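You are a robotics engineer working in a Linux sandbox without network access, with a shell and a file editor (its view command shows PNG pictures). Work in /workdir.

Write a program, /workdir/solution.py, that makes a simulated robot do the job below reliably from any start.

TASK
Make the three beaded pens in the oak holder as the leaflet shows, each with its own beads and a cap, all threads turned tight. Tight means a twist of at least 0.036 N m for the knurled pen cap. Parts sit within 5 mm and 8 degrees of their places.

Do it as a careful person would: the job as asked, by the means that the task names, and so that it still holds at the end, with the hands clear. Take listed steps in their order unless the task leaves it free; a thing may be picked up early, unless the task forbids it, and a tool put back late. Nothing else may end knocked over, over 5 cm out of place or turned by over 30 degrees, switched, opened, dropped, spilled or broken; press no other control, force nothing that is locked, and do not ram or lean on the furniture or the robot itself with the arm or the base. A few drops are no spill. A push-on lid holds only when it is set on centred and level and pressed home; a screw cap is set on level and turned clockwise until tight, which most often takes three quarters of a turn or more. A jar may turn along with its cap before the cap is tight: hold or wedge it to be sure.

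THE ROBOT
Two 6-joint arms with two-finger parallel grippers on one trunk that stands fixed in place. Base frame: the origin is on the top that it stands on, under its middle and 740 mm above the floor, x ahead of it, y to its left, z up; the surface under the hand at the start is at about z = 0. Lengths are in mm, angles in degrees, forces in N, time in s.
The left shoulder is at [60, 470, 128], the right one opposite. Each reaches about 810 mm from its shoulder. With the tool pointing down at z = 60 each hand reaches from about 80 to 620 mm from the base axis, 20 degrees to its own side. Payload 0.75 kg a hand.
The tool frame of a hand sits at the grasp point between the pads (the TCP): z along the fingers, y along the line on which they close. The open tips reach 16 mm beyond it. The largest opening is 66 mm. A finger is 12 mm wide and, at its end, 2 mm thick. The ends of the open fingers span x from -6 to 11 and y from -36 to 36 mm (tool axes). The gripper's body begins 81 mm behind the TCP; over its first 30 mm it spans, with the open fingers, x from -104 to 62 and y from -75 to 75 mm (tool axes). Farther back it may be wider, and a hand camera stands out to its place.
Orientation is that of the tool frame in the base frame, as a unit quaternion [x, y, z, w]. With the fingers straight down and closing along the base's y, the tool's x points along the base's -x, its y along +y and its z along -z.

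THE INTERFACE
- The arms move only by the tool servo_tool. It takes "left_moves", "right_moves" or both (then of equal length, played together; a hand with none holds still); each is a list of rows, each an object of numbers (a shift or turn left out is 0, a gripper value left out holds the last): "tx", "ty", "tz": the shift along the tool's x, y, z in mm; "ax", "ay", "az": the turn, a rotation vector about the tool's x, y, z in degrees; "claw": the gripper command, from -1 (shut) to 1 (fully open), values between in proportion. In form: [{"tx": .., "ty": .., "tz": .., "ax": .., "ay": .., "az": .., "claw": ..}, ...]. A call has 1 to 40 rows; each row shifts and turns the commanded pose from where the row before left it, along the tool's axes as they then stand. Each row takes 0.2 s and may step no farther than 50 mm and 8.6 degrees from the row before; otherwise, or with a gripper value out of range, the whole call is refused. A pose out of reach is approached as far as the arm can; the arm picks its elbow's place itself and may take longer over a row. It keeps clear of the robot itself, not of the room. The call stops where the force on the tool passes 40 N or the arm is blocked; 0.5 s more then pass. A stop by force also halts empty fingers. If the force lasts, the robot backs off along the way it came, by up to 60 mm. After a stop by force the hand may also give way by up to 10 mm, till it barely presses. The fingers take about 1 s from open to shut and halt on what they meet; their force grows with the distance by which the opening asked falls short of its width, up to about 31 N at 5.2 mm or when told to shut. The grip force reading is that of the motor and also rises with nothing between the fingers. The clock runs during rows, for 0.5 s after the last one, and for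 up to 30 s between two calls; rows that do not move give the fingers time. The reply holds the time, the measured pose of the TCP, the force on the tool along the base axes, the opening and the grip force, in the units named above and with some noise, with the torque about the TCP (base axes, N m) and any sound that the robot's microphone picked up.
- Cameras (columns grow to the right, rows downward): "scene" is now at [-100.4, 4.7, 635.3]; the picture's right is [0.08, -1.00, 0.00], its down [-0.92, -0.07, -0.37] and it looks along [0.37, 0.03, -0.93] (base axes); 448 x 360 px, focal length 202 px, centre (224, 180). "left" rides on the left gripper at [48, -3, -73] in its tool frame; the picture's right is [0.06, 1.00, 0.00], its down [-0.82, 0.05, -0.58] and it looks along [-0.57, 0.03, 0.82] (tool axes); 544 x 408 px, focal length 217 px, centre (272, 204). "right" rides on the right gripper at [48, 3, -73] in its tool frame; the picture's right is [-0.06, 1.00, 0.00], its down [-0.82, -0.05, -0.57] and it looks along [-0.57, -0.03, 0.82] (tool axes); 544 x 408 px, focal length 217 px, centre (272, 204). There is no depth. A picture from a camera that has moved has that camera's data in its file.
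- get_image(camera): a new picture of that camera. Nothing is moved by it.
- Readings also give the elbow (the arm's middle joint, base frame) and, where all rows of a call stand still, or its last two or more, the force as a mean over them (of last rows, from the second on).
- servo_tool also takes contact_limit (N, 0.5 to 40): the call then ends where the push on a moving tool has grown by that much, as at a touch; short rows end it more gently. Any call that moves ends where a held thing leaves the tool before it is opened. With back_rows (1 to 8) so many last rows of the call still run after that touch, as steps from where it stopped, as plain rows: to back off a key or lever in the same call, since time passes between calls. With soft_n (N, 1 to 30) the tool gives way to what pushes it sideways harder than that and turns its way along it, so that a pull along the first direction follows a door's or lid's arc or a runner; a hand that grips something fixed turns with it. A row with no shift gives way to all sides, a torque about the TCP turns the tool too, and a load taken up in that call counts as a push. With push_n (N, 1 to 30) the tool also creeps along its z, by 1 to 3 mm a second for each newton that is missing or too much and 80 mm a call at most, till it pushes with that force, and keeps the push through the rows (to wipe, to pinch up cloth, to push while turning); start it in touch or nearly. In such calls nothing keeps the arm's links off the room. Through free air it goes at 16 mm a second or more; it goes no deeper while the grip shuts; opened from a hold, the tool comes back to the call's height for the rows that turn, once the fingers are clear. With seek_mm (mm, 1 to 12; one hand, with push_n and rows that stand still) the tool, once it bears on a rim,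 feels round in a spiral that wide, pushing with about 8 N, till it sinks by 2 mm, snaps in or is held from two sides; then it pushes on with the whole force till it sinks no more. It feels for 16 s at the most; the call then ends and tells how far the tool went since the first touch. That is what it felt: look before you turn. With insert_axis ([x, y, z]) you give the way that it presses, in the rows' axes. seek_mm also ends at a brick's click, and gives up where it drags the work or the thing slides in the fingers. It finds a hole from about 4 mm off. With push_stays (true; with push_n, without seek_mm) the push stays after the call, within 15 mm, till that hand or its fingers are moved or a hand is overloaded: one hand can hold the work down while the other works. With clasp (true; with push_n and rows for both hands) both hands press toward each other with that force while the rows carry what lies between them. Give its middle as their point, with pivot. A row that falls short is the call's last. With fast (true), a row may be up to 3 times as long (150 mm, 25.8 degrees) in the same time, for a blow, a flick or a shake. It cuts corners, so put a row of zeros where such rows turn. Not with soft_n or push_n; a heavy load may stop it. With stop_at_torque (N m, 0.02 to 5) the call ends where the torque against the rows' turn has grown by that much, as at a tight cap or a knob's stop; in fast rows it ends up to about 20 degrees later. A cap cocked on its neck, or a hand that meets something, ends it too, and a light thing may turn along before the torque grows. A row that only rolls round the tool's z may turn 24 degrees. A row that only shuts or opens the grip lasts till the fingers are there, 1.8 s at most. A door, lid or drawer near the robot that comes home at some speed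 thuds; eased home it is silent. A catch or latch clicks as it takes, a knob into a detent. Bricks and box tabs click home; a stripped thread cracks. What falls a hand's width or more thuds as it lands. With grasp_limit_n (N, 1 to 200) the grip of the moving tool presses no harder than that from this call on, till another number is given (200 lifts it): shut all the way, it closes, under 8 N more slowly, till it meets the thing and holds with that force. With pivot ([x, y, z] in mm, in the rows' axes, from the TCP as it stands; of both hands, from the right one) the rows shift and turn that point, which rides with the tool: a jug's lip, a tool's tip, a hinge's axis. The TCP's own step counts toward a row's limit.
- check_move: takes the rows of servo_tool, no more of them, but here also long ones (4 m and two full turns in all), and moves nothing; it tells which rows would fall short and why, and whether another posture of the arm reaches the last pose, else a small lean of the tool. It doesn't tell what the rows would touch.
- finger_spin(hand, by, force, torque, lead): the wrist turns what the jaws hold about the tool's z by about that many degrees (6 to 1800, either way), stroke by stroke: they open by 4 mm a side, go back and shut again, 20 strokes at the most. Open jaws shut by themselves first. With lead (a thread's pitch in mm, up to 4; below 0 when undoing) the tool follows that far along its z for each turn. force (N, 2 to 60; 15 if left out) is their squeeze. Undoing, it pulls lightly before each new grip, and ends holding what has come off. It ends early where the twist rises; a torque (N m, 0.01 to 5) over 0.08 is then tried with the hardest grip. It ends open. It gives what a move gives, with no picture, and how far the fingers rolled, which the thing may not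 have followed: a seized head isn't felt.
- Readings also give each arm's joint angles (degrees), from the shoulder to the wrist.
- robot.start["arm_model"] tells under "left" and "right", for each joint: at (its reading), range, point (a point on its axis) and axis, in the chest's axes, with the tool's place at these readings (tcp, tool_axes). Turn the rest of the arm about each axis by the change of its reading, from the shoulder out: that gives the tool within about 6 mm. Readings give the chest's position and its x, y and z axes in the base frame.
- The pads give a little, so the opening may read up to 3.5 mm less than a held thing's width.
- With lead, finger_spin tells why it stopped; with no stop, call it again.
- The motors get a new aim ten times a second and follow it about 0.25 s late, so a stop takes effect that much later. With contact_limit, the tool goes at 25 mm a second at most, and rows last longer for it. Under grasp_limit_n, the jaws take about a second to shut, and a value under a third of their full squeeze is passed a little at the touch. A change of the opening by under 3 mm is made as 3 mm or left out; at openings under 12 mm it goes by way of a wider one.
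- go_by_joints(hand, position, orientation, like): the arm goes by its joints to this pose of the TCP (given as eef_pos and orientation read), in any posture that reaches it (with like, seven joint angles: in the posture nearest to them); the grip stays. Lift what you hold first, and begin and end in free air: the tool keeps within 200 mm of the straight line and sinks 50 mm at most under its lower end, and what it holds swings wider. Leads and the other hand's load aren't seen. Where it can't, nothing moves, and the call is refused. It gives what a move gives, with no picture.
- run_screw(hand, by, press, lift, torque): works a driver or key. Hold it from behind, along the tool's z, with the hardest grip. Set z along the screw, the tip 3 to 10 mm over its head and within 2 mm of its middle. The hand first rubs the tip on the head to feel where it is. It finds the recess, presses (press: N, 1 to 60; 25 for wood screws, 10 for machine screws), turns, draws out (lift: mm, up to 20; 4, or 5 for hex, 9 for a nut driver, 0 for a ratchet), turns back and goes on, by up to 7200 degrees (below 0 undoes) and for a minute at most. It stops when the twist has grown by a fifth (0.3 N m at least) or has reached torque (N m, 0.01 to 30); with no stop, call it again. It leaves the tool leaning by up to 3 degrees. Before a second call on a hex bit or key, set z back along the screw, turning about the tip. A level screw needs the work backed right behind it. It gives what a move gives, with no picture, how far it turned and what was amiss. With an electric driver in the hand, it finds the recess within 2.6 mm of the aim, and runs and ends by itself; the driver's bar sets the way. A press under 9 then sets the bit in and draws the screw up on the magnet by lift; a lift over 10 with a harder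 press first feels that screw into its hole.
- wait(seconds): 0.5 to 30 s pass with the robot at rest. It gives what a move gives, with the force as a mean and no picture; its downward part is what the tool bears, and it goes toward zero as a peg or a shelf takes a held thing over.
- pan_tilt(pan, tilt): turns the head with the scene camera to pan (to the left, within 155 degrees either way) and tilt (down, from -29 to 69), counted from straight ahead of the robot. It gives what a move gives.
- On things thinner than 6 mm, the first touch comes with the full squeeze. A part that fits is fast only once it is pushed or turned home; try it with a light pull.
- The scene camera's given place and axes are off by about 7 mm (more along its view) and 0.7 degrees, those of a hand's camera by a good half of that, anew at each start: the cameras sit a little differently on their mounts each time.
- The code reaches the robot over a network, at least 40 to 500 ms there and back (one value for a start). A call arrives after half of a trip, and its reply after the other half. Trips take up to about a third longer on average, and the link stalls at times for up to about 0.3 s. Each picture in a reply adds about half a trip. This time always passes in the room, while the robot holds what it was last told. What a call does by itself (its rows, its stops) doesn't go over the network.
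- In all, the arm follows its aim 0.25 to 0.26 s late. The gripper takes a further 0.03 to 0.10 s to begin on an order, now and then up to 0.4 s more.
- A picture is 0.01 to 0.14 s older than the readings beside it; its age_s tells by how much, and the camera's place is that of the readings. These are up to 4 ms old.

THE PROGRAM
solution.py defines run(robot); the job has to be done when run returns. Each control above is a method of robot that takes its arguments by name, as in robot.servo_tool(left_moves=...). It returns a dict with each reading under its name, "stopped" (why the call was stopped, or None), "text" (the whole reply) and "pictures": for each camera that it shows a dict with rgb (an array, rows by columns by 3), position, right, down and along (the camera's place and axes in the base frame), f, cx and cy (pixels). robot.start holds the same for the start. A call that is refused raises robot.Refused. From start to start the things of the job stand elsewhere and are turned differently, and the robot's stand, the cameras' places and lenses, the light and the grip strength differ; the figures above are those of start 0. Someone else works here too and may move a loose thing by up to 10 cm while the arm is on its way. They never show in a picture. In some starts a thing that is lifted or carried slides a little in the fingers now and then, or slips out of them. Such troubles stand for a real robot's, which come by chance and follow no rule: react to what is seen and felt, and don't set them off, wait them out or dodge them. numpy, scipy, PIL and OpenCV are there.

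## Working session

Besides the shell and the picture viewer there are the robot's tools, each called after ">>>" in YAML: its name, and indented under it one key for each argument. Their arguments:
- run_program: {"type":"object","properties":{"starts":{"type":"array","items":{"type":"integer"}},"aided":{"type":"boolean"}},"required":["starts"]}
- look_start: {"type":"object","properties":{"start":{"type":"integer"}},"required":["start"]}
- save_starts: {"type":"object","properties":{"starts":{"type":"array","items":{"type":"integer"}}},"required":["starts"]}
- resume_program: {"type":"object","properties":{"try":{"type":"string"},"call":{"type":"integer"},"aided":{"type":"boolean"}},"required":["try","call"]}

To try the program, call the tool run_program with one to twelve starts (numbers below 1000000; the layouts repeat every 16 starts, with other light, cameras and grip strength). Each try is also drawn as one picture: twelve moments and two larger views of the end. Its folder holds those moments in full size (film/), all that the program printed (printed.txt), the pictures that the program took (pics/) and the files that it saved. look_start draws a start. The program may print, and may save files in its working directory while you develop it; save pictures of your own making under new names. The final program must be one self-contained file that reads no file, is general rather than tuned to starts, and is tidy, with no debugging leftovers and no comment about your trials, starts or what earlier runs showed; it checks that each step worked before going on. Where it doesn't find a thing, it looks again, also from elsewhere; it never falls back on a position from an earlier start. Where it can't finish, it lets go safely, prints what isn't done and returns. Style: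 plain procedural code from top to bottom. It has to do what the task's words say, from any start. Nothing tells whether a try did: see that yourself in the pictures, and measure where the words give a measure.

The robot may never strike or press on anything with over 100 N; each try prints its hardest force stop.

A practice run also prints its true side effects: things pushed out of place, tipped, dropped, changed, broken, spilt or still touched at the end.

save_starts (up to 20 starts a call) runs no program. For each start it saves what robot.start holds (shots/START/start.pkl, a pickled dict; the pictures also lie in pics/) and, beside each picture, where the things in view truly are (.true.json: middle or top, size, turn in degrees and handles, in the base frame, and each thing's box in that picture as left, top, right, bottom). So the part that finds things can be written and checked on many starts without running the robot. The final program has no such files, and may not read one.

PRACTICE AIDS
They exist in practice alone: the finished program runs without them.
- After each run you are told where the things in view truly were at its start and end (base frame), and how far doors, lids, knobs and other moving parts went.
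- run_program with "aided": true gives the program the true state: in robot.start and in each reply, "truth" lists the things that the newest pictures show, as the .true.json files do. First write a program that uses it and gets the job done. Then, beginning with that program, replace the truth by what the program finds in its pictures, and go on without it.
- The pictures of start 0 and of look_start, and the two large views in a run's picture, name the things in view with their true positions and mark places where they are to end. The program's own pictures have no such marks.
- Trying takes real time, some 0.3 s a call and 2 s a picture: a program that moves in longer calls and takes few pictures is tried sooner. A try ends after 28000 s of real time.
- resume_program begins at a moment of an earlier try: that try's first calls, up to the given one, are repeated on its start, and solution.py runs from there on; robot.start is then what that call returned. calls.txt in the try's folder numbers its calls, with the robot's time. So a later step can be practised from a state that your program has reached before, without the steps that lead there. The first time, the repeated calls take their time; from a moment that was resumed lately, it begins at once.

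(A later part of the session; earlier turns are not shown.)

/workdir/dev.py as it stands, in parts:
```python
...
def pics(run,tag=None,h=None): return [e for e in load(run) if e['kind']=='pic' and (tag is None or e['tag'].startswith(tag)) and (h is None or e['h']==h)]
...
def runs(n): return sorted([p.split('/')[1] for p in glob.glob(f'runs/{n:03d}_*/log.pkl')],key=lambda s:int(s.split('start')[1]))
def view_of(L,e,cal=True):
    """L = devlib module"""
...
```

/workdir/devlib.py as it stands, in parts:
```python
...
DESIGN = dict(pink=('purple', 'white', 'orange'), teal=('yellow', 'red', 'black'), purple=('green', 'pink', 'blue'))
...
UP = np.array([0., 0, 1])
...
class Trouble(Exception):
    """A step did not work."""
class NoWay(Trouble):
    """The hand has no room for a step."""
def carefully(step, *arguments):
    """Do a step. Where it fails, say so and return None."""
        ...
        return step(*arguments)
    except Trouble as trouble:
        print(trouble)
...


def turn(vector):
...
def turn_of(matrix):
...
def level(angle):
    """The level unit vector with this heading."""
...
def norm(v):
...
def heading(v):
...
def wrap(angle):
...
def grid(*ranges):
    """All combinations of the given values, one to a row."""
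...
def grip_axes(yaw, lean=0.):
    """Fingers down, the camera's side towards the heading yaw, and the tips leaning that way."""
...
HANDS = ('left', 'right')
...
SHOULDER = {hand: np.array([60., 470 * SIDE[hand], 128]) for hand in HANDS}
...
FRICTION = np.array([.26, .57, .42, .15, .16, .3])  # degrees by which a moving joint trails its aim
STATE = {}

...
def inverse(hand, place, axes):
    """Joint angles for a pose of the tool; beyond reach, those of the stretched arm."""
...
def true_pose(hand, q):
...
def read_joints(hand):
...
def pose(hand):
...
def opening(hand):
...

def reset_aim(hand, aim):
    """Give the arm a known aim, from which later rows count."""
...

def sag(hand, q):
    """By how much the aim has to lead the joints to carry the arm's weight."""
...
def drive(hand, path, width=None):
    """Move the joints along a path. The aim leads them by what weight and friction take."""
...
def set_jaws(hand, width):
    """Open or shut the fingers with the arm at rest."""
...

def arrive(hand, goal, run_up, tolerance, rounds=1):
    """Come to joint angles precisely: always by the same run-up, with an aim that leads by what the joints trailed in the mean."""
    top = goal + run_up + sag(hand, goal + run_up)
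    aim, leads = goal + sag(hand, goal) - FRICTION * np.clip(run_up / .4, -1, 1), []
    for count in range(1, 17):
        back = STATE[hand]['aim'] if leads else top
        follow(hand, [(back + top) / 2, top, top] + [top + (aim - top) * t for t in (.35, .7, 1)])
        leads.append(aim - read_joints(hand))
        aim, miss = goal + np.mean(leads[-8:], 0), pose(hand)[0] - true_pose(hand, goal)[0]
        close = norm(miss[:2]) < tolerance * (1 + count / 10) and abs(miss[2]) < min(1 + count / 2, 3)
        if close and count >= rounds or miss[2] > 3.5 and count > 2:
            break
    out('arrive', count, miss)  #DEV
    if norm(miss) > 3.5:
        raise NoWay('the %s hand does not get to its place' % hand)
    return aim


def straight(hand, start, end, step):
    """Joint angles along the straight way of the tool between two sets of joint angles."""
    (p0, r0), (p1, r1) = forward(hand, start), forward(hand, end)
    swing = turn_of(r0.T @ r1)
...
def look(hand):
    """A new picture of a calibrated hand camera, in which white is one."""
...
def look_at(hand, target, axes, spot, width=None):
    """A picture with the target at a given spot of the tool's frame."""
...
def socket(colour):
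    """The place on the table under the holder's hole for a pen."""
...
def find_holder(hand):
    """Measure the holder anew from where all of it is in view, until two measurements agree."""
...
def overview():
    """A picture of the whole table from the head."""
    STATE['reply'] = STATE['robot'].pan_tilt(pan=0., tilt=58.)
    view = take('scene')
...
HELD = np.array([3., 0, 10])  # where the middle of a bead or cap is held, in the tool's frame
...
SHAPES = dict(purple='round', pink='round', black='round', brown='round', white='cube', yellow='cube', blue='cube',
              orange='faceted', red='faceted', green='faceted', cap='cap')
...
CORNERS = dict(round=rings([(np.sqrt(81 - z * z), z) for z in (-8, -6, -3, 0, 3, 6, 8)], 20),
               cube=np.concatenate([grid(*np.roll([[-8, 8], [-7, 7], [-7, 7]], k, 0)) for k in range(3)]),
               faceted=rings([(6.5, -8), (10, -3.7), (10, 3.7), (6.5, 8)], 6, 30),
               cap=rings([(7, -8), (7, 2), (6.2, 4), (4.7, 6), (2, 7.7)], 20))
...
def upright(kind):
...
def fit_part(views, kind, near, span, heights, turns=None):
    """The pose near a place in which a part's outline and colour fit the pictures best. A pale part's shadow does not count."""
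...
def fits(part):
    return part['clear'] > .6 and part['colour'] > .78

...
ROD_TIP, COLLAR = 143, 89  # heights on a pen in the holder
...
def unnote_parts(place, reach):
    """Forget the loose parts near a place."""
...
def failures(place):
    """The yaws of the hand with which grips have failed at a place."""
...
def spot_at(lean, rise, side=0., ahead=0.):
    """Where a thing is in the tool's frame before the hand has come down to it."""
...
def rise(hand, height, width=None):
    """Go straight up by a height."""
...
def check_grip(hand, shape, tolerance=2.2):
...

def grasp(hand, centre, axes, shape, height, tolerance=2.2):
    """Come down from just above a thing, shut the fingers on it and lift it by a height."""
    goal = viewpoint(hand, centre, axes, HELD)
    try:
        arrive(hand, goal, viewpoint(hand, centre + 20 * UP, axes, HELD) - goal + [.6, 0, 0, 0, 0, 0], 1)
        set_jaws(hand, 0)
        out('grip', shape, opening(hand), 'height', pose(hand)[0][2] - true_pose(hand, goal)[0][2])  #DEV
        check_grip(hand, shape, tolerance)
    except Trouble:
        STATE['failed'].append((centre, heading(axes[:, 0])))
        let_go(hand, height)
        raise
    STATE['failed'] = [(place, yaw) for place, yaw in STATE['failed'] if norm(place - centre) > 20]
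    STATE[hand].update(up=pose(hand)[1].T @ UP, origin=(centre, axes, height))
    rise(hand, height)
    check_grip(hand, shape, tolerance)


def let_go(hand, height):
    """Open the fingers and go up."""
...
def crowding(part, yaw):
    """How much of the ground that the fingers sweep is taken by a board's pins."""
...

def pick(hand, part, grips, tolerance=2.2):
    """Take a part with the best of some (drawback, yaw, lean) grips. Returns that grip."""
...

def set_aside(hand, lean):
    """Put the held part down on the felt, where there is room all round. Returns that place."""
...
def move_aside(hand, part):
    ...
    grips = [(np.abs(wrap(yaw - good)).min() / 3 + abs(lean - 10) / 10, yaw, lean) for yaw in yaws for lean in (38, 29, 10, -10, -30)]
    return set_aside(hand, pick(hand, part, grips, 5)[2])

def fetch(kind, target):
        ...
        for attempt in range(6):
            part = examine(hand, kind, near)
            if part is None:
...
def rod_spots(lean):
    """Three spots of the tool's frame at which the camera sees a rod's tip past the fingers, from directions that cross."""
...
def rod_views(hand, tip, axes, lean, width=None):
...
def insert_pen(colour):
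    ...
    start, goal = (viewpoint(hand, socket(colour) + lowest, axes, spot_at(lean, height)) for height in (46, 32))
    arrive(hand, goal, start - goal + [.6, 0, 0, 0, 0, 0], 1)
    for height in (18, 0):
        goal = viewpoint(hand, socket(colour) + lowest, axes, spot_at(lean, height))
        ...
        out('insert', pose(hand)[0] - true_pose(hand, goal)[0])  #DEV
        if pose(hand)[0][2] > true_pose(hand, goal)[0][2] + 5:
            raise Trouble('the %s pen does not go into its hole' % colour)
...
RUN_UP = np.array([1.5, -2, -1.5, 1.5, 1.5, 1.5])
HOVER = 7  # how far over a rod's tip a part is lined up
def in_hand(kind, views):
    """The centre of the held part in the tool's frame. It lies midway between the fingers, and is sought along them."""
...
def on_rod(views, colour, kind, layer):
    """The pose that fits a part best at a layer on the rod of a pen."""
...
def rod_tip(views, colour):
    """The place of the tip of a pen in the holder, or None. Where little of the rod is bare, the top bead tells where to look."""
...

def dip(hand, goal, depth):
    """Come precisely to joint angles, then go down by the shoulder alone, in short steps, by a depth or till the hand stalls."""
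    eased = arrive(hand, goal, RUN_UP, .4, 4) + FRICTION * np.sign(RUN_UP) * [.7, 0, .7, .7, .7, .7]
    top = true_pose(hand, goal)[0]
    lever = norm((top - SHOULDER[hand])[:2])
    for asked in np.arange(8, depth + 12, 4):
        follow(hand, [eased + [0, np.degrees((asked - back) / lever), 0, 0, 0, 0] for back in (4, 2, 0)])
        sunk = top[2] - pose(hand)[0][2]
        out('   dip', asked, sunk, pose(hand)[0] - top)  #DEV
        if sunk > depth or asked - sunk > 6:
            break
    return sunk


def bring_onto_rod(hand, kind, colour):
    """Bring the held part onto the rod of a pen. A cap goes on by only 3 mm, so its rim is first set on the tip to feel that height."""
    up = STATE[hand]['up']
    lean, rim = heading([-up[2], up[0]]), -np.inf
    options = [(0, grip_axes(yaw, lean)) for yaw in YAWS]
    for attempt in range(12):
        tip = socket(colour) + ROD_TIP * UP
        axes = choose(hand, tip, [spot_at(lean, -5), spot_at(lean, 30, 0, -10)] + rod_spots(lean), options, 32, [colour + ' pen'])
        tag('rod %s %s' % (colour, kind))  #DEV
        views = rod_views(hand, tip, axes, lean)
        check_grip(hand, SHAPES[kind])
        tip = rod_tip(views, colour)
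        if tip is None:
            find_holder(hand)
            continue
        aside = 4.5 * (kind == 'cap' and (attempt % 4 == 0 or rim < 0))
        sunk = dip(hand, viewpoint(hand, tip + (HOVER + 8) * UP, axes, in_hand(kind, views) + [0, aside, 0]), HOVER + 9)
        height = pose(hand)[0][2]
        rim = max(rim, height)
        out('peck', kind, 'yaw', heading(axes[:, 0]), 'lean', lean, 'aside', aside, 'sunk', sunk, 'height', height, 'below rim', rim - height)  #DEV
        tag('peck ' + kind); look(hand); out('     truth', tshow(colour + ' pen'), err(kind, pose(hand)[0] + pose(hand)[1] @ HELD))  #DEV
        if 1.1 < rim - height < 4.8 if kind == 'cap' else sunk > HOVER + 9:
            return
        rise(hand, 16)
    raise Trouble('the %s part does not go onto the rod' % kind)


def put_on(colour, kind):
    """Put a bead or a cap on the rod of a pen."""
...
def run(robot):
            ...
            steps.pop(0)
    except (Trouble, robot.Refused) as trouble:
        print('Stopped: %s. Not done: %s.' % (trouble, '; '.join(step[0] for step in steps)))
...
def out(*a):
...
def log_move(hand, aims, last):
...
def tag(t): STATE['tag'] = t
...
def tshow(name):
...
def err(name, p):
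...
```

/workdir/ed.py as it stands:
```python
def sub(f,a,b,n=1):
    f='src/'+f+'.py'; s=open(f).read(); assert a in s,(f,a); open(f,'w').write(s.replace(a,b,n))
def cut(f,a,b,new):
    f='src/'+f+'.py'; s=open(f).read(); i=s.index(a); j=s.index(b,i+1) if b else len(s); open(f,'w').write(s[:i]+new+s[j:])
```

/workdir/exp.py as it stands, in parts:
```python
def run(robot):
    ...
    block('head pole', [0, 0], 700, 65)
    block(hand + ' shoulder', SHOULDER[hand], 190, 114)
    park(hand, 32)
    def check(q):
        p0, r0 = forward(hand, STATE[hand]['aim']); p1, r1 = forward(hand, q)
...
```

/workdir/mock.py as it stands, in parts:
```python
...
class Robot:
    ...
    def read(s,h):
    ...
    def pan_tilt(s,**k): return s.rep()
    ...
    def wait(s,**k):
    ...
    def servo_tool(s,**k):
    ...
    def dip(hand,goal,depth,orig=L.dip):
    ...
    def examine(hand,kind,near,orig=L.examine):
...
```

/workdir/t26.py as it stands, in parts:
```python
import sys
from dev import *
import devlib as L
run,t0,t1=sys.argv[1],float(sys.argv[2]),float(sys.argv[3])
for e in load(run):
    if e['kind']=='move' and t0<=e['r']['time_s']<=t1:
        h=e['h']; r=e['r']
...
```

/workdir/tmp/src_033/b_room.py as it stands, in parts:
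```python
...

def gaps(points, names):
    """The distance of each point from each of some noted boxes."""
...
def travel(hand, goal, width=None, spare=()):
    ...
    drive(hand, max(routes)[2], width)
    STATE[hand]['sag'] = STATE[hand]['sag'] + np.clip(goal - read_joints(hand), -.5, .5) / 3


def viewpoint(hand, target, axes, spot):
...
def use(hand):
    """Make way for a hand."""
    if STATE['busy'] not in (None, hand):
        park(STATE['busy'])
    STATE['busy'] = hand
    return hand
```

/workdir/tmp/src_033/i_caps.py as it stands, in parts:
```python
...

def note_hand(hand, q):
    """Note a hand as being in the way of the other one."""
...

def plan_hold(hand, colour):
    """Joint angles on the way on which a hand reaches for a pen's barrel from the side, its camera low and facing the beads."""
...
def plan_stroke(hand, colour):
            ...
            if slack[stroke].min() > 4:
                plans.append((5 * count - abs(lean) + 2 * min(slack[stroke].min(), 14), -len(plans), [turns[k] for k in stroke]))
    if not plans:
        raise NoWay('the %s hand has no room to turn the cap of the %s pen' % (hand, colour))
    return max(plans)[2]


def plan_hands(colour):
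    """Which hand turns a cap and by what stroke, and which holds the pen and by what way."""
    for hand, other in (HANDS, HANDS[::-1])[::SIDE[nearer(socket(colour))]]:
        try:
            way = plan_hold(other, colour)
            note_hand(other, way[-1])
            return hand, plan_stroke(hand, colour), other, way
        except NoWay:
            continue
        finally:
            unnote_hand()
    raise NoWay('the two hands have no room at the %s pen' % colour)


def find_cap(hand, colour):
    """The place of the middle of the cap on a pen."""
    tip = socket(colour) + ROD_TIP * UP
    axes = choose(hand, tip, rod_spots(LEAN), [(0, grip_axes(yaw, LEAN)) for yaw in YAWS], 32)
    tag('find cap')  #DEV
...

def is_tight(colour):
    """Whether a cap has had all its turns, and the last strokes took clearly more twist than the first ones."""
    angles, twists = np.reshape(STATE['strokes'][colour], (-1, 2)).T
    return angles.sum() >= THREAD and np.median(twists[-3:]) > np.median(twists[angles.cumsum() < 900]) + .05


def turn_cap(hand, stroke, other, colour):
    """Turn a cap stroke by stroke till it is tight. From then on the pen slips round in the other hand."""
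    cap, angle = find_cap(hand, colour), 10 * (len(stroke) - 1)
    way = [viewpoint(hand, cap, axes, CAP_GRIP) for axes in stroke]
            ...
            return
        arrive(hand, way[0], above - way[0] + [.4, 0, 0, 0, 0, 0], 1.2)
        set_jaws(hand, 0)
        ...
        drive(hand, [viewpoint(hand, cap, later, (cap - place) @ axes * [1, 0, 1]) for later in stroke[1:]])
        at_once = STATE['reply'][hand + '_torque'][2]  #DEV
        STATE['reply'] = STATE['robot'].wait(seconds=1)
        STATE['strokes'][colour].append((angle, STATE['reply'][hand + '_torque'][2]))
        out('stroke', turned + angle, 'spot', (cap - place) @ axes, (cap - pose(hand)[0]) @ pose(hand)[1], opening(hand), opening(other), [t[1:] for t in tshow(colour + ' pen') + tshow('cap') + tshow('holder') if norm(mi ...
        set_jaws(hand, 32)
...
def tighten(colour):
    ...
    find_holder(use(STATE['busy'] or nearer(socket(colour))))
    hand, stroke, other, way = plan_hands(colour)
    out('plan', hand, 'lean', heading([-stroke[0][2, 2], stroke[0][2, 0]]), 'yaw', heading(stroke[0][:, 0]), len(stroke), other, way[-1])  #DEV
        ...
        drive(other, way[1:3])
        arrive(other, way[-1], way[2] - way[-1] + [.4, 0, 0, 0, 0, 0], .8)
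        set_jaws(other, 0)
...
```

```bash
cd /workdir; grep -e stroke -e plan -e arrive runs/033_start4/out.txt | awk '$1>1200 && $1<1420' | cut -c1-130; python t26.py 033_start4 1380 1412; cat mock.py
```

```text
1202.6 plan right lean -22.0 yaw -80.0 11 left [  39.88   33.37   96.52  103.18   37.9  -128.25]
1227.0 arrive 6 [-0.66  0.63  0.46]
1249.5 arrive 2 [-0.44 -0.26 -1.83]
1257.5 stroke 100 spot [ 0.   -1.31 10.13] [-0.86 -0.19  8.64] 12.7 9.5 [] 0.18 0.17
1271.5 arrive 4 [ 0.99 -1.27 -1.65]
1279.6 stroke 200 spot [ 2.13  0.28 12.62] [ 0.59 -1.23 12.7 ] 12.9 9.7 [] 0.2 0.18
1289.6 arrive 2 [-0.34  0.04 -1.5 ]
1297.5 stroke 300 spot [ 2.01 -0.93 11.51] [ 0.92 -1.14 11.6 ] 12.9 9.7 [] 0.16 0.15
1307.6 arrive 2 [-0.07 -0.06 -0.73]
1315.6 stroke 400 spot [ 2.23 -0.13 10.56] [ 0.93 -1.2  11.06] 12.9 9.7 [] 0.19 0.17
1329.5 arrive 4 [1.   0.33 2.43]
1337.6 stroke 500 spot [ 2.92  0.24 13.17] [ 1.74 -1.57 13.5 ] 12.7 9.7 [] 0.17 0.16
1349.6 arrive 3 [ 0.69 -1.07 -1.83]
1357.5 stroke 600 spot [ 2.08  0.17 12.38] [ 0.67 -0.96 12.94] 12.9 9.7 [] 0.16 0.17
1371.4 arrive 4 [-0.7   0.02  0.57]
1379.3 stroke 700 spot [ 2.53 -0.34 12.67] [ 1.53 -0.99 12.86] 12.9 9.7 [] 0.17 0.18
1387.5 arrive 1 [-0.7   0.15 -0.36]
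1395.5 stroke 800 spot [-0.28 -0.9   6.24] [-0.98 -1.67  8.96] 12.9 9.9 [] 0.45 0.4
1407.6 arrive 3 [ 1.65 -0.09  4.21]
1380.9 r q [56.22 50.63 24.31] 55.0 lead [-0.01 -1.63  0.68  0.21 -0.78  0.15] z 161.1 F [ -7.9 -13.2  -4.3] 31.9 
1385.6 r q [44.2  48.26 29.57] -52.0 lead [-0.39 -0.59 -1.04  0.42  0.02 -0.44] z 159.8 F [-14.9 -13.9  -3.9] 31.9 
1387.5 r q [44.16 48.59 29.01] -52.0 lead [-0.35 -2.06  0.36  0.25 -0.76 -0.51] z 159.3 F [12.1 12.1  4.6] 31.9 
1389.0 r q [44.15 48.18 30.8 ] -53.0 lead [-0.01 -0.56 -2.83  0.25  1.27  0.49] z 154.0 F [ 9.8 11.   2.7] 12.9 
1393.8 r q [56.34 48.66 29.44] 56.0 lead [ 0.19 -0.35 -1.   -0.46  0.14  0.53] z 154.3 F [-10.7 -17.5  -4.2] 12.9 
1397.0 r q [56.33 48.68 29.45] 56.0 lead [-0.01 -0.88 -1.23  0.23  0.28  0.06] z 154.1 F [-1.3 -2.2 -0.7] 31.9 
1401.7 r q [44.1  47.94 30.16] -52.0 lead [-0.29 -0.27 -1.63  0.15  0.45 -0.17] z 160.3 F [-14.8 -12.1  -4.9] 31.9 
1403.6 r q [44.25 48.82 29.78] -53.0 lead [-0.44 -2.28 -0.41  0.18 -0.29 -0.13] z 153.0 F [15.2 16.2  3.4] 31.9 
1405.5 r q [44.02 47.86 30.66] -52.0 lead [-0.38 -2.07 -1.07  0.13 -0.33 -0.36] z 158.1 F [ 4.7  5.7 -2.5] 31.9 
1407.6 r q [43.95 47.65 30.1 ] -52.0 lead [-0.27 -1.76 -0.83  0.09  0.11 -0.19] z 163.7 F [15.2 16.7  4.2] 31.9 
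1409.1 r q [43.94 47.99 29.6 ] -53.0 lead [-0.01 -1.3  -0.55  0.12 -0.34  0.12] z 162.9 F [-7.9 -7.5 -4.7] 31.9 
1410.5 r q [43.89 45.61 29.52] -53.0 lead [ 0.04 -2.   -0.97  0.12 -0.16  0.07] z 187.6 F [ 1.4 -0.2 -5.2] 31.9 
"""kinematic stand-in for catching slips of the pen: calibration is skipped"""
import pickle, numpy as np, importlib, sys
from scipy.spatial.transform import Rotation as Ro
from tab import things
class Robot:
    def __init__(s,L,n):
        s.L=L; s.start=pickle.load(open(f'shots/{n}/start.pkl','rb')); s.r=dict(s.start); s.T=things(n); s.P={}
        for h in L.HANDS: s.P[h]=[np.array(s.r[h+'_eef_pos']),Ro.from_quat(s.r[h+'_orientation']).as_matrix()]
    def read(s,h):
        L=s.L; a=L.inverse(h,*s.P[h]); a=a-np.array([0,-.2,-.4,0,-.2,0])+[0,np.sin(np.radians(a[1]+11)),0,0,0,0]
        s.q[h]=np.clip(s.q.get(h,a),a-L.FRICTION,a+L.FRICTION); return L.forward(h,s.q[h])
    q={}
    def rep(s):
        for h in s.L.HANDS:
            p,R=s.read(h); s.r[h+'_eef_pos']=p; s.r[h+'_orientation']=Ro.from_matrix(R).as_quat()
        return dict(s.r,text='time_s')
    def go_by_joints(s,hand,position,orientation,like=None): s.P[hand]=[np.array(position),Ro.from_quat(orientation).as_matrix()]; return s.rep()
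    def pan_tilt(s,**k): return s.rep()
    n=0
    def wait(s,**k):
        s.n+=1; n=len(list(s.L.STATE['strokes'].values())[-1]); s.r['left_torque']=s.r['right_torque']=[0,0,.1+.15*(sum(a for a,t in list(s.L.STATE['strokes'].values())[-1])>1000)]; return s.rep()
    class Refused(Exception): pass
    def servo_tool(s,**k):
        for h in s.L.HANDS:
            for w in k.get(h+'_moves',[]):
                t=np.array([w['tx'],w['ty'],w['tz']]); a=np.array([w['ax'],w['ay'],w['az']]); assert np.linalg.norm(t)<=50 and (np.linalg.norm(a)<=8.6 or np.abs(np.r_[t,a[:2]]).max()<1e-5),w
                s.P[h]=[s.P[h][0]+s.P[h][1]@t,s.P[h][1]@s.L.turn(a)]; s.r['time_s']+=.2; s.read(h)
                if 'claw' in w: s.r[h+'_opening']=33*(w['claw']+1)
        return s.rep()
    def get_image(s,camera):
        p=dict(s.start['pictures'][camera])
        if camera!='scene':
            P,R=s.read(camera); m=s.L.MOUNT[camera]; A=R@m[1]; p.update(position=P+R@m[0],right=A[:,0],down=A[:,1],along=A[:,2])
        return dict(pictures={camera:p},truth=s.T)
import os
SHOW=os.environ.get('SHOW','tight,TROUBLE').split(',')
def go(n):
    import solution as L; importlib.reload(L); r=Robot(L,n); H=[t for t in r.T if 'holder' in t['name']][0]
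    def adjust(views,holder):
        for h in L.HANDS: L.STATE[h].update(white=np.float32([200,200,200]),spread=np.zeros(3))
        return np.array([*H['centre'][:2],H['yaw']]),.4,100
    def T(kind): return [t for t in r.T if (t['name'].startswith(kind) and t['name'].endswith('bead')) or (kind=='cap' and t['name'].endswith('cap'))]
    pens={t['name'].split()[0]:np.array([*t['centre'][:2],0.]) for t in r.T if t['name'].endswith('pen blank')}
    for k,c in enumerate(L.DESIGN): pens.setdefault(c,np.array([380.,200+60*k,0]))
    def barrel_shows(views,c,places): return np.exp(-L.norm(places[:,:2]-pens[c][:2])/20)
    dips=[]
    def dip(hand,goal,depth,orig=L.dip):
        dips.append(1); s=orig(hand,goal,depth); h=L.pose(hand)[0][2]
        if L.STATE.get('tag')=='rod '+L.STATE['tag'].split()[1]+' cap':
            L.drive(hand,[L.joints_for(hand,L.true_pose(hand,goal)[0]-(7+3*(len(dips)%2))*L.UP,L.true_pose(hand,goal)[1])]*3)
        return s
    L.dip=dip
    def note_parts(views):
        L.STATE['parts']={k:[np.array(t['centre'],float) for t in T(k)] or [np.array([300.,-250,16])] for k in L.SHAPES}
        L.STATE['parts']['cap']=[np.array(t['centre'],float) for t in T('cap')]+[np.array([250.,250+40*k,16]) for k in range(3)]
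        L.STATE['felt']=np.c_[L.FIELD[::4,::4].reshape(-1,3),np.ones(116*240)]
        for k,P in L.STATE['parts'].items():
            for p in P[:3]: L.note_part(p)
    def examine(hand,kind,near,orig=L.examine):
        part=orig(hand,kind,near); t=[t for t in T(kind) if L.norm(t['centre']-near)<3]
        if t:
            t=t[0]; part['axes']=L.rot_z(t['yaw'])
            if t['tilt'] not in (0,180) and not t.get('up'):
                t['up']=1; part['up']=L.rot_z(t['yaw']-90*(kind!='cap'))@L.rot_y(min(t['tilt'],180-t['tilt']))[:,2]; kind=='cap' or L.lying_hole(hand,part,[])
        return part
    L.barrel_shows=barrel_shows; L.note_parts=note_parts; L.examine=examine; L.fit_holder=lambda v,h:(L.STATE['holder'],60); L.spot_holder=lambda v,n,s,y:(np.array([*H['centre'][:2],H['yaw']]),1)
    L.fit_part=lambda views,kind,near,*a:dict(kind=kind,centre=np.r_[near[:2],np.mean(a[1])],axes=np.eye(3) if len(a)<3 or not a[2] else a[2][0],clear=1,colour=1,score=1); L.find_hole=lambda *a:(L.UP,.5); L.find_rod=lambda v,n,*a:(n,2)
    L.check_grip=lambda *a:0; L.likeness=lambda im,k:np.ones(im.shape[:2],np.float32); L.log_pic=lambda *a:0; L.mine=lambda p:p; L.crowding=lambda *a:0
    def note_board(hand,views):
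        B=[t for t in r.T if t['name']==('pen blank board' if hand=='left' else 'bead board')]
        if B: L.block(hand+' board',B[0]['centre'],8,0,L.BOARD,B[0]['yaw']+90)
    L.note_board=note_board; L.in_hand=lambda *a:L.HELD
    L.adjust=adjust; L.save=lambda:0; L.out=lambda *a:print(*a) if str(a[0]).startswith(tuple(SHOW)) else 0
    L.run(r); print(n,'time',round(r.r['time_s']),{k:len(v) for k,v in L.STATE['done'].items()}); return L
if __name__=='__main__':
    for n in sys.argv[1:]: go(int(n))
```

```bash
cd /workdir; cat > tmp/e1.py <<'E'
from ed import *
# ---- arm
cut('a_arm','def reset_aim','def sag(','''def order(control, **arguments):
    """Call one of the robot's controls, and keep its reply."""
    try:
        STATE['reply'] = getattr(STATE['robot'], control)(**arguments)
    except STATE['robot'].Refused as refusal:
        raise Trouble('%s was refused: %s' % (control, refusal))
    return STATE['reply']


def reset_aim(hand, aim):
    """Give the arm a known aim, from which later rows count."""
    place, axes = forward(hand, aim)
    order('go_by_joints', hand=hand, position=place.tolist(), orientation=Rotation.from_matrix(axes).as_quat().tolist(),
          like=list(STATE['reply'][hand + '_joint angles']))
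    STATE[hand]['aim'] = aim


def follow(hand, aims, width=None):
    """Send the arm's aim along a list of joint angles. The robot takes rows in tenths, so they are added up as such."""
    rows, (place, axes) = [], forward(hand, STATE[hand]['aim'])
    for next_place, next_axes in (forward(hand, q) for q in aims):
        for parts in range(int(max(norm(next_place - place) / 48, norm(turn_of(axes.T @ next_axes)) / 8.3)) + 1, 0, -1):
            step = (np.r_[axes.T @ (next_place - place), turn_of(axes.T @ next_axes)] / parts).round(1)
            rows.append(dict(zip(('tx', 'ty', 'tz', 'ax', 'ay', 'az'), step.tolist())))
            place, axes = place + axes @ step[:3], axes @ turn(step[3:])
    if width is not None:
        rows[0]['claw'] = float(np.clip(width / 33 - 1, -1, 1))
    for first in range(0, len(rows), 40):
        reply = order('servo_tool', **{hand + '_moves': rows[first:first + 40]})
        log_move(hand, aims, first + 40 >= len(rows))  #DEV
        if reply['stopped'] or 'out of reach' in reply['text']:
            STATE[hand]['aim'] = read_joints(hand)
            reset_aim(hand, read_joints(hand) + sag(hand, read_joints(hand)))
            raise Trouble('the %s arm was stopped: %s' % (hand, reply['stopped'] or 'out of reach'))
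    STATE[hand]['aim'] = inverse(hand, place, axes)


''')
cut('a_arm','def arrive','def straight','''def arrive(hand, goal, run_up, tolerance, rounds=1):
    """Come to joint angles precisely: always by the same run-up, with an aim that leads by what the joints trailed in the mean."""
    run_up = np.where(np.abs(run_up) < np.abs(LEAST_RUN_UP), LEAST_RUN_UP, run_up)
    trail = FRICTION * np.clip(run_up / .4, -1, 1)
    aim, leads = goal + sag(hand, goal) - trail, []
    for count in range(1, 17):
        top = aim + run_up + trail
        back = STATE[hand]['aim'] if leads else top
        follow(hand, [(back + top) / 2, top, top] + [top + (aim - top) * t for t in (.35, .7, 1)])
        leads.append(aim - read_joints(hand))
        aim, miss = goal + np.mean(leads[-8:], 0), pose(hand)[0] - true_pose(hand, goal)[0]
        close = norm(miss[:2]) < tolerance * (1 + count / 10) and abs(miss[2]) < min(1 + count / 2, 3)
        if close and count >= rounds or miss[2] > 3.5 and count > 3:
            break
    out('arrive', count, miss)  #DEV
    if norm(miss) > 3.5:
        raise NoWay('the %s hand does not get to its place' % hand)
    return aim


''')
sub('a_arm',"STATE = {}","LEAST_RUN_UP = np.array([.7, -1.6, -1.2, 0, 0, 0])  # degrees that surely get the arm's joints moving\nSTATE = {}")
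sub('b_room',"""    STATE[hand]['sag'] = STATE[hand]['sag'] + np.clip(goal - read_joints(hand), -.5, .5) / 3
""","""    if (np.abs(goal - read_joints(hand)) > [1, 2, 3, 2, 2, 2]).any():
        out('drift', hand, goal - read_joints(hand))  #DEV
        reset_aim(hand, STATE[hand]['aim'])
    STATE[hand]['sag'] = STATE[hand]['sag'] + np.clip(goal - read_joints(hand), -.5, .5) / 3
""")
sub('b_room',"""    \"\"\"Make way for a hand.\"\"\"
    if STATE['busy'] not in (None, hand):
        park(STATE['busy'])
""","""    \"\"\"Make way for a hand, and rid its aim of any drift.\"\"\"
    if STATE['busy'] not in (None, hand):
        park(STATE['busy'])
    carefully(reset_aim, hand, STATE[hand]['aim'])
""")
sub('c_see',"STATE['reply'] = STATE['robot'].pan_tilt(pan=0., tilt=58.)","order('pan_tilt', pan=0., tilt=58.)")
sub('c_see',"""        block(hand + ' shoulder', SHOULDER[hand], 190, 114)
""","""        block(hand + ' shoulder', SHOULDER[hand], 190, 114)
        block(hand + ' foot', SHOULDER[hand], 190, 104)
""")
# ---- pick
cut('f_pick','def grasp','def let_go','''def grasp(hand, centre, axes, shape, height, tolerance=2.2):
    """Come down from just above a thing, shut the fingers on it and lift it by a height."""
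    goal = viewpoint(hand, centre, axes, HELD)
    try:
        arrive(hand, goal, viewpoint(hand, centre + 20 * UP, axes, HELD) - goal, 1)
        set_jaws(hand, 0)
        out('grip', shape, opening(hand), 'height', pose(hand)[0][2] - true_pose(hand, goal)[0][2])  #DEV
        check_grip(hand, shape, tolerance)
    except Trouble:
        let_go(hand, height)
        raise
    STATE[hand].update(up=pose(hand)[1].T @ UP, origin=(centre, axes, height))
    rise(hand, height)
    check_grip(hand, shape, tolerance)


''')
cut('f_pick','def pick','def set_aside','''def pick(hand, part, grips, rough=False):
    """Take a part with the best of some (drawback, yaw, lean) grips, and return that grip. A rough grip makes do with less room."""
    centre = part['centre']
    unnote_parts(centre, 14)
    options = [(drawback + crowding(part, yaw) + 8 * sum(abs(wrap(2 * (yaw - tried))) < 40 for tried in failures(centre)), grip_axes(yaw, lean))
               for drawback, yaw, lean in grips]
    axes = choose(hand, centre, [HELD, HELD + [-8, 0, 25]], options, 32, [part['floor']] + [hand + ' shoulder'] * rough)
    grip = next(grip for grip, option in zip(grips, options) if option[1] is axes)
    STATE['failed'].append((centre, grip[1]))
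    tag('hover ' + part['kind'])  #DEV
    again = fit_part([look_at(hand, centre, axes, spot_at(grip[2], 25), 32)], part['kind'], centre, 3, [centre[2]], [part['axes']])
    out('hover', again['centre'] - centre, again['clear'], again['colour'], 'grip', np.array(grip))  #DEV
    if again['colour'] < .5:
        raise Trouble('the %s part is no longer there' % part['kind'])
    grasp(hand, again['centre'], axes, SHAPES[part['kind']], 30, 5 if rough else 2.2)
    STATE['failed'] = [(place, yaw) for place, yaw in STATE['failed'] if norm(place - centre) > 20]
    STATE[hand]['load'] = HELD + CORNERS['cube']
    return grip


''')
sub('f_pick',"pick(hand, part, grips, 5)[2]","pick(hand, part, grips, rough=True)[2]")
sub('f_pick',"part = examine(hand, kind, near)","part = carefully(examine, hand, kind, near)")
# ---- pens
sub('g_pens',"arrive(hand, goal, start - goal + [.6, 0, 0, 0, 0, 0], 1)\n    for height in (18, 0):","arrive(hand, goal, start - goal, 1)\n    for height in (9, 0):")
sub('g_pens',"true_pose(hand, goal)[0][2] + 5:","true_pose(hand, goal)[0][2] + 10:")
# ---- threading
cut('h_thread','def dip','def put_on','''def dip(hand, goal, depth):
    """Come precisely to joint angles, then go down by the shoulder alone, in short steps, by a depth or till the hand stalls."""
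    eased = arrive(hand, goal, RUN_UP, .4, 4) + FRICTION * np.sign(RUN_UP) * [.7, 0, .7, .7, .7, .7]
    top = true_pose(hand, goal)[0]
    lever = norm((top - SHOULDER[hand])[:2])
    for asked in np.arange(8, depth + 12, 4):
        follow(hand, [eased + [0, np.degrees((asked - back) / lever), 0, 0, 0, 0] for back in (4, 2, 0)])
        sunk = top[2] - pose(hand)[0][2]
        out('   dip', asked, sunk, pose(hand)[0] - top)  #DEV
        if sunk > depth or asked - sunk > 6:
            break


def beads_stay(hand, colour):
    """Look from the side, with the other hand, whether the bottom bead of a pen is at its usual height."""
    other, target, spot = HANDS[hand == 'left'], socket(colour) + (COLLAR + 17) * UP, np.array([15, 0, 100])
    options = [(12 * abs(level(yaw - STATE['holder'][2])[0]) + abs(lean + 60) / 5, grip_axes(yaw, lean))
               for yaw in YAWS for lean in (-30, -45, -60, -72)]
    note_hand(hand, read_joints(hand))
    try:
        tag('pull')  #DEV
        view = look_at(other, target, choose(other, target, [spot], options, 32, least=8), spot, 32)
    finally:
        carefully(park, other)
        unnote_hand()
    low, high = (on_rod([view], colour, DESIGN[colour][0], layer)['colour'] for layer in (0, 1))
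    out('   pull test', low, high, tshow(colour + ' pen'))  #DEV
    return low > max(high, .5)


def cap_is_caught(hand, colour):
    """A cap goes on by only 3 mm, but then carries its pen. Lift it by the height of a bead to see that, and set the pen down again."""
    seat = read_joints(hand)
    rise(hand, 18)
    if carefully(beads_stay, hand, colour):
        return False
    drive(hand, straight(hand, read_joints(hand), seat, 5))
    return True


def bring_onto_rod(hand, kind, colour):
    """Bring the held part onto the rod of a pen."""
    up = STATE[hand]['up']
    lean = heading([-up[2], up[0]])
    options = [(0, grip_axes(yaw, lean)) for yaw in YAWS]
    for attempt in range(6):
        tip = socket(colour) + ROD_TIP * UP
        axes = choose(hand, tip, [spot_at(lean, -5), spot_at(lean, 30, 0, -10)] + rod_spots(lean), options, 32, [colour + ' pen'])
        tag('rod %s %s' % (colour, kind))  #DEV
        views = rod_views(hand, tip, axes, lean)
        check_grip(hand, SHAPES[kind])
        tip = rod_tip(views, colour)
        if tip is None:
            find_holder(hand)
            continue
        dip(hand, viewpoint(hand, tip + (HOVER + 8) * UP, axes, in_hand(kind, views)), HOVER + 9)
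        place, axes = pose(hand)
        out('peck', kind, 'yaw', heading(axes[:, 0]), 'lean', lean, 'centre', (place + axes @ HELD)[2])  #DEV
        tag('peck ' + kind); look(hand); out('     truth', tshow(colour + ' pen'), err(kind, pose(hand)[0] + pose(hand)[1] @ HELD))  #DEV
        if cap_is_caught(hand, colour) if kind == 'cap' else (place + axes @ HELD)[2] < ROD_TIP + 3.5:
            return
        rise(hand, ROD_TIP + 32 - pose(hand)[0][2])
    raise Trouble('the %s part does not go onto the rod' % kind)


''')
s=open('src/i_caps.py').read(); i=s.index('def note_hand'); j=s.index('def plan_hold'); piece=s[i:j]
open('src/i_caps.py','w').write(s[:i]+s[j:])
sub('b_room','def gaps(',piece+'def gaps(')
sub('i_caps',"""    \"\"\"The hand's axes along the clockwise stroke about a cap that is longest, up to 100 degrees, and most upright.\"\"\"""","""    \"\"\"The score and the hand's axes of the clockwise stroke about a cap that is longest, up to 100 degrees, and most upright.\"\"\"""")
sub('i_caps',"plans.append((5 * count - abs(lean) + 2 * min(slack[stroke].min(), 14), -len(plans), [turns[k] for k in stroke]))","plans.append((5 * count - abs(lean) + 2 * min(slack[stroke].min(), 18), [turns[k] for k in stroke]))")
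sub('i_caps',"    return max(plans)[2]","    return max(plans, key=lambda plan: plan[0])")
cut('i_caps','def plan_hands','def find_cap','''def plan_hands(colour):
    """Which hand turns a cap and by what stroke, and which holds the pen and by what way."""
    plans = []
    for hand, other in (HANDS, HANDS[::-1]):
        try:
            way = plan_hold(other, colour)
            note_hand(other, way[-1])
            plans.append((*plan_stroke(hand, colour), hand, other, way))
        except NoWay:
            continue
        finally:
            unnote_hand()
    if not plans:
        raise NoWay('the two hands have no room at the %s pen' % colour)
    return max(plans, key=lambda plan: plan[0])[1:]


''')
sub('i_caps',"hand, stroke, other, way = plan_hands(colour)","stroke, hand, other, way = plan_hands(colour)")
cut('i_caps','def is_tight','def turn_cap','''def is_tight(colour):
    """Whether a cap has had all its turns and the last strokes took clearly more twist than the first ones, or twice as many turns."""
    angles, twists = np.reshape(STATE['strokes'][colour], (-1, 2)).T
    if angles.sum() < THREAD:
        return False
    return np.median(twists[-3:]) > np.median(twists[angles.cumsum() < 900]) + .06 or angles.sum() >= 2 * THREAD


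''')
sub('i_caps',"above - way[0] + [.4, 0, 0, 0, 0, 0], 1.2)","above - way[0], 1.2)")
sub('i_caps',"way[2] - way[-1] + [.4, 0, 0, 0, 0, 0], .8)","way[2] - way[-1], .8)")
sub('i_caps',"""        at_once = STATE['reply'][hand + '_torque'][2]  #DEV
        STATE['reply'] = STATE['robot'].wait(seconds=1)
""","")
sub('i_caps',", at_once, STATE['reply'][hand + '_torque'][2])  #DEV",", STATE['reply'][hand + '_torque'][2])  #DEV")
sub('j_run',"except (Trouble, robot.Refused) as trouble:","except Trouble as trouble:")
E
python tmp/e1.py; sed -n '/def note_hand/,/def gaps/p' src/b_room.py; python - <<'E'
import re
s=open('/workdir/mock.py').read()
s=s.replace("    def servo_tool(s,**k):\n","    def servo_tool(s,**k):\n        S=list(s.L.STATE['strokes'].values()); s.r['left_torque']=s.r['right_torque']=[0,0,.1+.15*(bool(S) and sum(a for a,t in S[-1])>1000)]\n")
i=s.index("    dips=[]"); j=s.index("    def note_parts"); s=s[:i]+s[j:]
open('/workdir/mock.py','w').write(s)
E
echo "" > exp.py; python build.py dev exp.py; SHOW=plan,tight,TROUBLE,STOP,no,drift python mock.py 0 4 9
```

```text
def note_hand(hand, q):
    """Note a hand as being in the way of the other one."""
    place, axes = true_pose(hand, q)
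    for k, point in enumerate(place + outline(hand, 10)[::2] @ axes.T):
        block(('hand', k), point, point[2], 10)


def unnote_hand():
    STATE['blocks'] = {name: box for name, box in STATE['blocks'].items() if name[0] != 'hand'}


def gaps(points, names):
no red part was found
TROUBLE in put_on no red part was found
plan right lean 0.0 yaw -59.99999999999999 11 left [  42.69   31.57  100.33   93.05   50.88 -126.16]
plan left lean 0.0 yaw 149.99999999999997 11 right [  43.24   27.01  109.1    89.38   57.76 -131.14]
plan right lean 0.0 yaw -10.0 11 left [  83.27   20.65  121.16 -125.73   38.46  146.95]
All three pens are beaded, and their caps are tight.
0 time 1176 {'pink': 4, 'teal': 4, 'purple': 4}
no red part was found
TROUBLE in put_on no red part was found
no blue part was found
TROUBLE in put_on no blue part was found
plan left lean -22.0 yaw 170.0 10 right [  39.03   32.63   98.29  104.84   38.64 -127.48]
plan left lean -8.0 yaw -180.0 11 right [  46.47   29.48  104.37  116.17   34.5  -135.32]
plan left lean 0.0 yaw 69.99999999999999 11 right [  76.72   31.62  100.23 -100.99   43.05  127.41]
All three pens are beaded, and their caps are tight.
4 time 1199 {'pink': 4, 'teal': 4, 'purple': 4}
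plan right lean 0.0 yaw -20.0 11 left [  80.02   30.17  103.04 -134.29   26.12  145.47]
plan right lean 0.0 yaw -10.0 11 left [  76.29   29.96  103.44 -124.78   29.76  139.59]
plan right lean 0.0 yaw -80.0 11 left [  44.17   45.61   72.89   75.2    67.39 -112.63]
All three pens are beaded, and their caps are tight.
9 time 1224 {'pink': 4, 'teal': 4, 'purple': 4}
```

```bash
cd /workdir; (SHOW=tight,TROUBLE,STOP,drift python mock.py 1 2 3 5 6 7 8 > tmp/mock_a.txt 2>&1 &) ; SHOW=tight,TROUBLE,STOP,drift python mock.py 10 11 12 13 14 15 > tmp/mock_b.txt 2>&1; sleep 20; cat tmp/mock_a.txt tmp/mock_b.txt | grep -v -e 'part was found' -e 'All three' | cut -c1-200; grep -h THREADED runs/033_*/out.txt runs/030_*/out.txt | awk '{print $3,$4,$5}' | sort -k1,1 -k3,3n | awk '{a[$1]=a[$1]" "$2"/"$3; n[$1]++; if(n[$1]==7) print $1,a[$1]}'
```

```text
1 time 1242 {'pink': 4, 'teal': 4, 'purple': 4}
2 time 1208 {'pink': 4, 'teal': 4, 'purple': 4}
3 time 1247 {'pink': 4, 'teal': 4, 'purple': 4}
5 time 1190 {'pink': 4, 'teal': 4, 'purple': 4}
the right hand has no way to [ 194. -384.    8.]
TROUBLE in choose the right hand has no way to [ 194. -384.    8.]
the right hand has no way to [ 194. -384.    8.]
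TROUBLE in choose the right hand has no way to [ 194. -384.    8.]
6 time 1194 {'pink': 4, 'teal': 4, 'purple': 4}
7 time 1220 {'pink': 4, 'teal': 4, 'purple': 4}
8 time 1284 {'pink': 4, 'teal': 4, 'purple': 4}
10 time 1211 {'pink': 4, 'teal': 4, 'purple': 4}
tight route right (np.float64(-8.606255339195002), -4) [214.17 125.86  92.92] [239.58  90.1  174.29]
the right hand has no way to [300.  75. 106.]
TROUBLE in beads_stay the right hand has no way to [300.  75. 106.]
11 time 1214 {'pink': 4, 'teal': 4, 'purple': 4}
the right hand has no way to [272.  76. 106.]
TROUBLE in beads_stay the right hand has no way to [272.  76. 106.]
12 time 1209 {'pink': 4, 'teal': 4, 'purple': 4}
the right hand has no way to [432.  25. 106.]
TROUBLE in beads_stay the right hand has no way to [432.  25. 106.]
13 time 1163 {'pink': 4, 'teal': 4, 'purple': 4}
14 time 1186 {'pink': 4, 'teal': 4, 'purple': 4}
15 time 1146 {'pink': 4, 'teal': 4, 'purple': 4}
black  0.52/0.0 0.59/0.0 0.61/0.0 1.19/0.78 1.1/0.83 1.11/0.83 1.19/0.83
blue  0.5/0.0 0.51/0.0 0.52/0.0 0.53/0.0 0.54/0.0 0.54/0.0 1.08/0.98
cap  0.39/0.2 0.38/0.24 0.32/0.32 0.29/0.33 0.51/0.34 0.27/0.44 0.28/0.44
green  0.42/0.0 0.46/0.0 0.85/0.86 0.89/0.87 0.95/0.87 0.91/0.88 0.86/0.89
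orange  0.67/0.0 0.68/0.0 0.68/0.0 0.69/0.0 0.69/0.0 0.7/0.0 0.93/0.89
pink  0.62/0.0 0.98/0.91 0.96/0.93 0.96/0.95 0.84/0.96 0.84/0.96 0.89/0.96
purple  0.47/0.0 0.98/0.92 0.95/0.93 0.97/0.93 1.0/0.93 0.97/0.94 1.0/0.94
red  0.95/0.95 0.95/0.95 0.86/0.96 0.85/0.97 0.79/0.98 0.88/0.98 0.9/0.98
white  1.11/0.94 1.14/0.96 1.21/0.99 0.95/1.0 1.0/1.0 1.04/1.0 1.07/1.0
yellow  0.85/0.94 0.99/0.95 0.93/0.98 0.93/0.98 0.97/0.98 0.93/0.99 0.93/0.99
```

```bash
cd /workdir; cat > t29.py <<'E'
from dev import *
import devlib as L
for run in runs(33)+runs(30):
    P=pics(run); s=run+':'
    for colour in L.DESIGN:
        for tagname in ('rod %s cap'%colour,):
            Q=[e for e in P if e['tag']==tagname][:3]
            if len(Q)<3: continue
            V=[view_of(L,e) for e in Q]; L.STATE['holder']=Q[0]['holder']
            f=L.on_rod(V,colour,'cap',3); s+=' %s %.2f/%.2f'%(colour,f['clear'],f['colour'])
    print(s)
E
python t29.py; grep -h 'THREADED cap' runs/033_*/out.txt | awk '$4>.55{printf "%s/%s ",$4,$5}'
```

```text
033_start0: pink 0.49/0.33 teal 0.34/0.72 purple 0.40/0.54
033_start1: pink 0.50/0.32 teal 0.29/0.63 purple 0.67/0.19
033_start3: pink 0.32/0.57 teal 0.36/0.70 purple 0.56/0.30
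033_start4: pink 0.37/0.54 teal 0.42/0.69 purple 0.63/0.12
033_start5: pink 0.40/0.46 teal 0.25/0.71 purple 0.29/0.60
033_start6: pink 0.53/0.27
033_start7: pink 0.40/0.40 teal 0.42/0.72 purple 0.77/0.11
033_start8: pink 0.37/0.43 teal 0.41/0.76 purple 0.34/0.52
033_start9:
033_start12: pink 0.59/0.18 teal 0.31/0.74 purple 0.44/0.46
030_start0: pink 0.32/0.49
030_start1: pink 0.49/0.39
030_start3: pink 0.58/0.30 teal 0.32/0.81
030_start4:
030_start13: pink 0.44/0.43 teal 0.25/0.78 purple 0.32/0.65
030_start15: pink 0.57/0.20 teal 0.31/0.79 purple 0.35/0.64
0.81/0.99 0.9/0.98 0.89/0.98 0.93/0.94 1.11/1.0 0.81/0.99 0.97/0.97 0.98/0.97 0.81/0.97 0.99/0.99 0.91/0.98 1.04/0.98 0.89/1.0 0.97/1.0 0.85/1.0 0.98/0.98 0.9/0.98 1.02/1.0 0.83/1.0 0.85/1.0 0.94/1.0 0.72/0.98 0.87/1.0 0.91/0.99 0.86/0.96 0.93/0.97 0.96/1.0 0.89/1.0 0.95/0.98 0.77/0.98 0.75/0.98 0.83/0.99 0.79/0.99 0.79/0.99 0.9/0.99 0.9/0.98 0.98/1.0 0.97/1.0 0.97/1.0 0.99/1.0 0.81/1.0 0.81/1.0 0.89/1.0 0.87/1.0 0.91/0.97 0.93/0.99 0.93/0.99 0.93/0.98 1.02/0.99 1.06/0.99 0.83/0.96 0.88/0.98 0.8/0.96 0.89/0.99 0.95/0.94 1.01/0.96 1.03/0.98 0.98/0.98 0.9/0.97 1.01/0.98 0.76/0.97 0.94/0.98 0.92/0.98 0.87/0.97 1.0/1.0 0.92/1.0 1.02/0.99 
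```

```bash
cd /workdir; cat > tmp/e2.py <<'E'
from ed import *
sub('d_parts',"part['colour'] > .78","part['colour'] > .71")
cut('h_thread','def beads_stay','def cap_is_caught','''def look_across(hand, target):
    """A picture of a place over the holder from the side, from as near as there is room."""
    options = [(12 * abs(level(yaw - STATE['holder'][2])[0]) + abs(lean + 60) / 5, grip_axes(yaw, lean))
               for yaw in YAWS for lean in (-30, -45, -60, -72)]
    for spot in grid([15], [0], [110, 160, 210]):
        try:
            return look_at(hand, target, choose(hand, target, [spot], options, 32, least=8), spot, 32)
        except NoWay:
            continue
    raise NoWay('the %s hand gets no view of the pens' % hand)


def beads_stay(hand, colour):
    """Look with the other hand whether the bottom bead of a pen is at its usual height."""
    other = HANDS[hand == 'left']
    note_hand(hand, read_joints(hand))
    try:
        tag('pull')  #DEV
        view = look_across(other, socket(colour) + (COLLAR + 17) * UP)
    finally:
        carefully(park, other)
        unnote_hand()
    low, high = (on_rod([view], colour, DESIGN[colour][0], layer)['colour'] for layer in (0, 1))
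    out('pull test', low, high, 'from', view['place'] - socket(colour), STATE['holder'][2], tshow(colour + ' pen'))  #DEV
    return low > max(high, .5)


''')
E
python tmp/e2.py; python build.py dev exp.py; (SHOW=tight,TROUBLE,STOP,drift,pull python mock.py 0 1 2 3 4 5 6 7 > tmp/mock_a.txt 2>&1 &) ; SHOW=tight,TROUBLE,STOP,drift,pull python mock.py 8 9 10 11 12 13 14 15 > tmp/mock_b.txt 2>&1; sleep 10; cat tmp/mock_a.txt tmp/mock_b.txt | grep -v -e 'part was found' -e 'All three' | cut -c1-70
```

```text
pull test 1 1 from [  26.7  -172.15  169.05] -175.0 []
pull test 1 1 from [  -3.75 -174.53  168.82] -175.0 []
pull test 1 1 from [  26.81 -172.2   169.06] -175.0 []
0 time 1167 {'pink': 4, 'teal': 4, 'purple': 4}
pull test 1 1 from [ 133.1  -114.23  168.97] 55.0 []
pull test 1 1 from [ 111.15 -135.31  168.86] 55.0 []
pull test 1 1 from [  85.77 -152.41  168.93] 55.0 []
1 time 1240 {'pink': 4, 'teal': 4, 'purple': 4}
pull test 1 1 from [  -3.74 -175.64  168.99] 178.0 []
pull test 1 1 from [  -3.74 -175.74  169.01] 178.0 []
pull test 1 1 from [  26.72 -173.57  168.83] 178.0 []
2 time 1192 {'pink': 4, 'teal': 4, 'purple': 4}
pull test 1 1 from [ -32.6  -171.42  169.12] 169.0 []
pull test 1 1 from [ -32.56 -171.39  168.91] 169.0 []
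pull test 1 1 from [  -2.13 -174.53  169.07] 169.0 []
3 time 1227 {'pink': 4, 'teal': 4, 'purple': 4}
pull test 1 1 from [  27.5  -174.    168.91] 155.0 []
pull test 1 1 from [ -33.3  -173.05  169.01] 155.0 []
pull test 1 1 from [ -55.05 -143.57  212.06] 155.0 []
4 time 1204 {'pink': 4, 'teal': 4, 'purple': 4}
pull test 1 1 from [-137.07 -110.08  169.3 ] -41.0 []
pull test 1 1 from [  59.41 -174.13  131.26] -41.0 []
pull test 1 1 from [  -3.97 -174.85  169.12] -41.0 []
5 time 1195 {'pink': 4, 'teal': 4, 'purple': 4}
the right hand has no way to [ 194. -384.    8.]
TROUBLE in choose the right hand has no way to [ 194. -384.    8.]
the right hand has no way to [ 194. -384.    8.]
TROUBLE in choose the right hand has no way to [ 194. -384.    8.]
pull test 1 1 from [ 108.94 -135.68  169.69] 61.0 []
pull test 1 1 from [  83.8  -152.62  169.72] 61.0 []
pull test 1 1 from [-176.63    3.13  170.54] 61.0 []
6 time 1181 {'pink': 4, 'teal': 4, 'purple': 4}
pull test 1 1 from [  56.65 -165.7   169.15] -160.0 []
pull test 1 1 from [  56.5  -165.68  169.12] -160.0 []
pull test 1 1 from [  56.65 -165.71  169.25] -160.0 []
7 time 1218 {'pink': 4, 'teal': 4, 'purple': 4}
pull test 1 1 from [  27.71 -172.09  169.17] -174.0 []
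pull test 1 1 from [  27.76 -172.05  169.21] -174.0 []
pull test 1 1 from [  27.77 -172.01  169.15] -174.0 []
8 time 1285 {'pink': 4, 'teal': 4, 'purple': 4}
pull test 1 1 from [  85.63 -153.77  169.26] 26.0 []
pull test 1 1 from [  85.61 -153.63  169.39] 26.0 []
pull test 1 1 from [  85.66 -153.73  169.31] 26.0 []
9 time 1224 {'pink': 4, 'teal': 4, 'purple': 4}
pull test 1 1 from [  57.89 -165.99  169.57] -139.0 []
pull test 1 1 from [ 111.06 -136.45  169.2 ] -139.0 []
pull test 1 1 from [ 111.22 -136.38  169.31] -139.0 []
10 time 1210 {'pink': 4, 'teal': 4, 'purple': 4}
pull test 1 1 from [-114.83 -131.63  169.08] -58.0 []
tight route right (np.float64(-8.599795894047077), -4) [214.06 125.86 
pull test 1 1 from [ 116.17 -142.47  131.34] -58.0 []
pull test 1 1 from [  -2.97 -174.59  169.09] -58.0 []
11 time 1226 {'pink': 4, 'teal': 4, 'purple': 4}
pull test 1 1 from [ 131.54 -114.57  169.22] -23.0 []
pull test 1 1 from [ -55.79 -142.51  212.24] -23.0 []
pull test 1 1 from [ -34.18 -171.77  169.2 ] -23.0 []
12 time 1219 {'pink': 4, 'teal': 4, 'purple': 4}
pull test 1 1 from [-136.2  -109.57  169.25] -36.0 []
pull test 1 1 from [-100.47 -114.32  212.54] -36.0 []
pull test 1 1 from [  29.13 -181.28  131.71] -36.0 []
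13 time 1178 {'pink': 4, 'teal': 4, 'purple': 4}
pull test 1 1 from [ -56.08 -142.08  212.02] -45.0 []
pull test 1 1 from [-115.87 -131.65  168.92] -45.0 []
pull test 1 1 from [-137.16 -109.93  168.64] -45.0 []
14 time 1175 {'pink': 4, 'teal': 4, 'purple': 4}
pull test 1 1 from [ 110.17 -136.64  169.02] -10.0 []
pull test 1 1 from [ -33.52 -172.61  169.14] -10.0 []
pull test 1 1 from [ -33.57 -172.48  169.  ] -10.0 []
15 time 1145 {'pink': 4, 'teal': 4, 'purple': 4}
```

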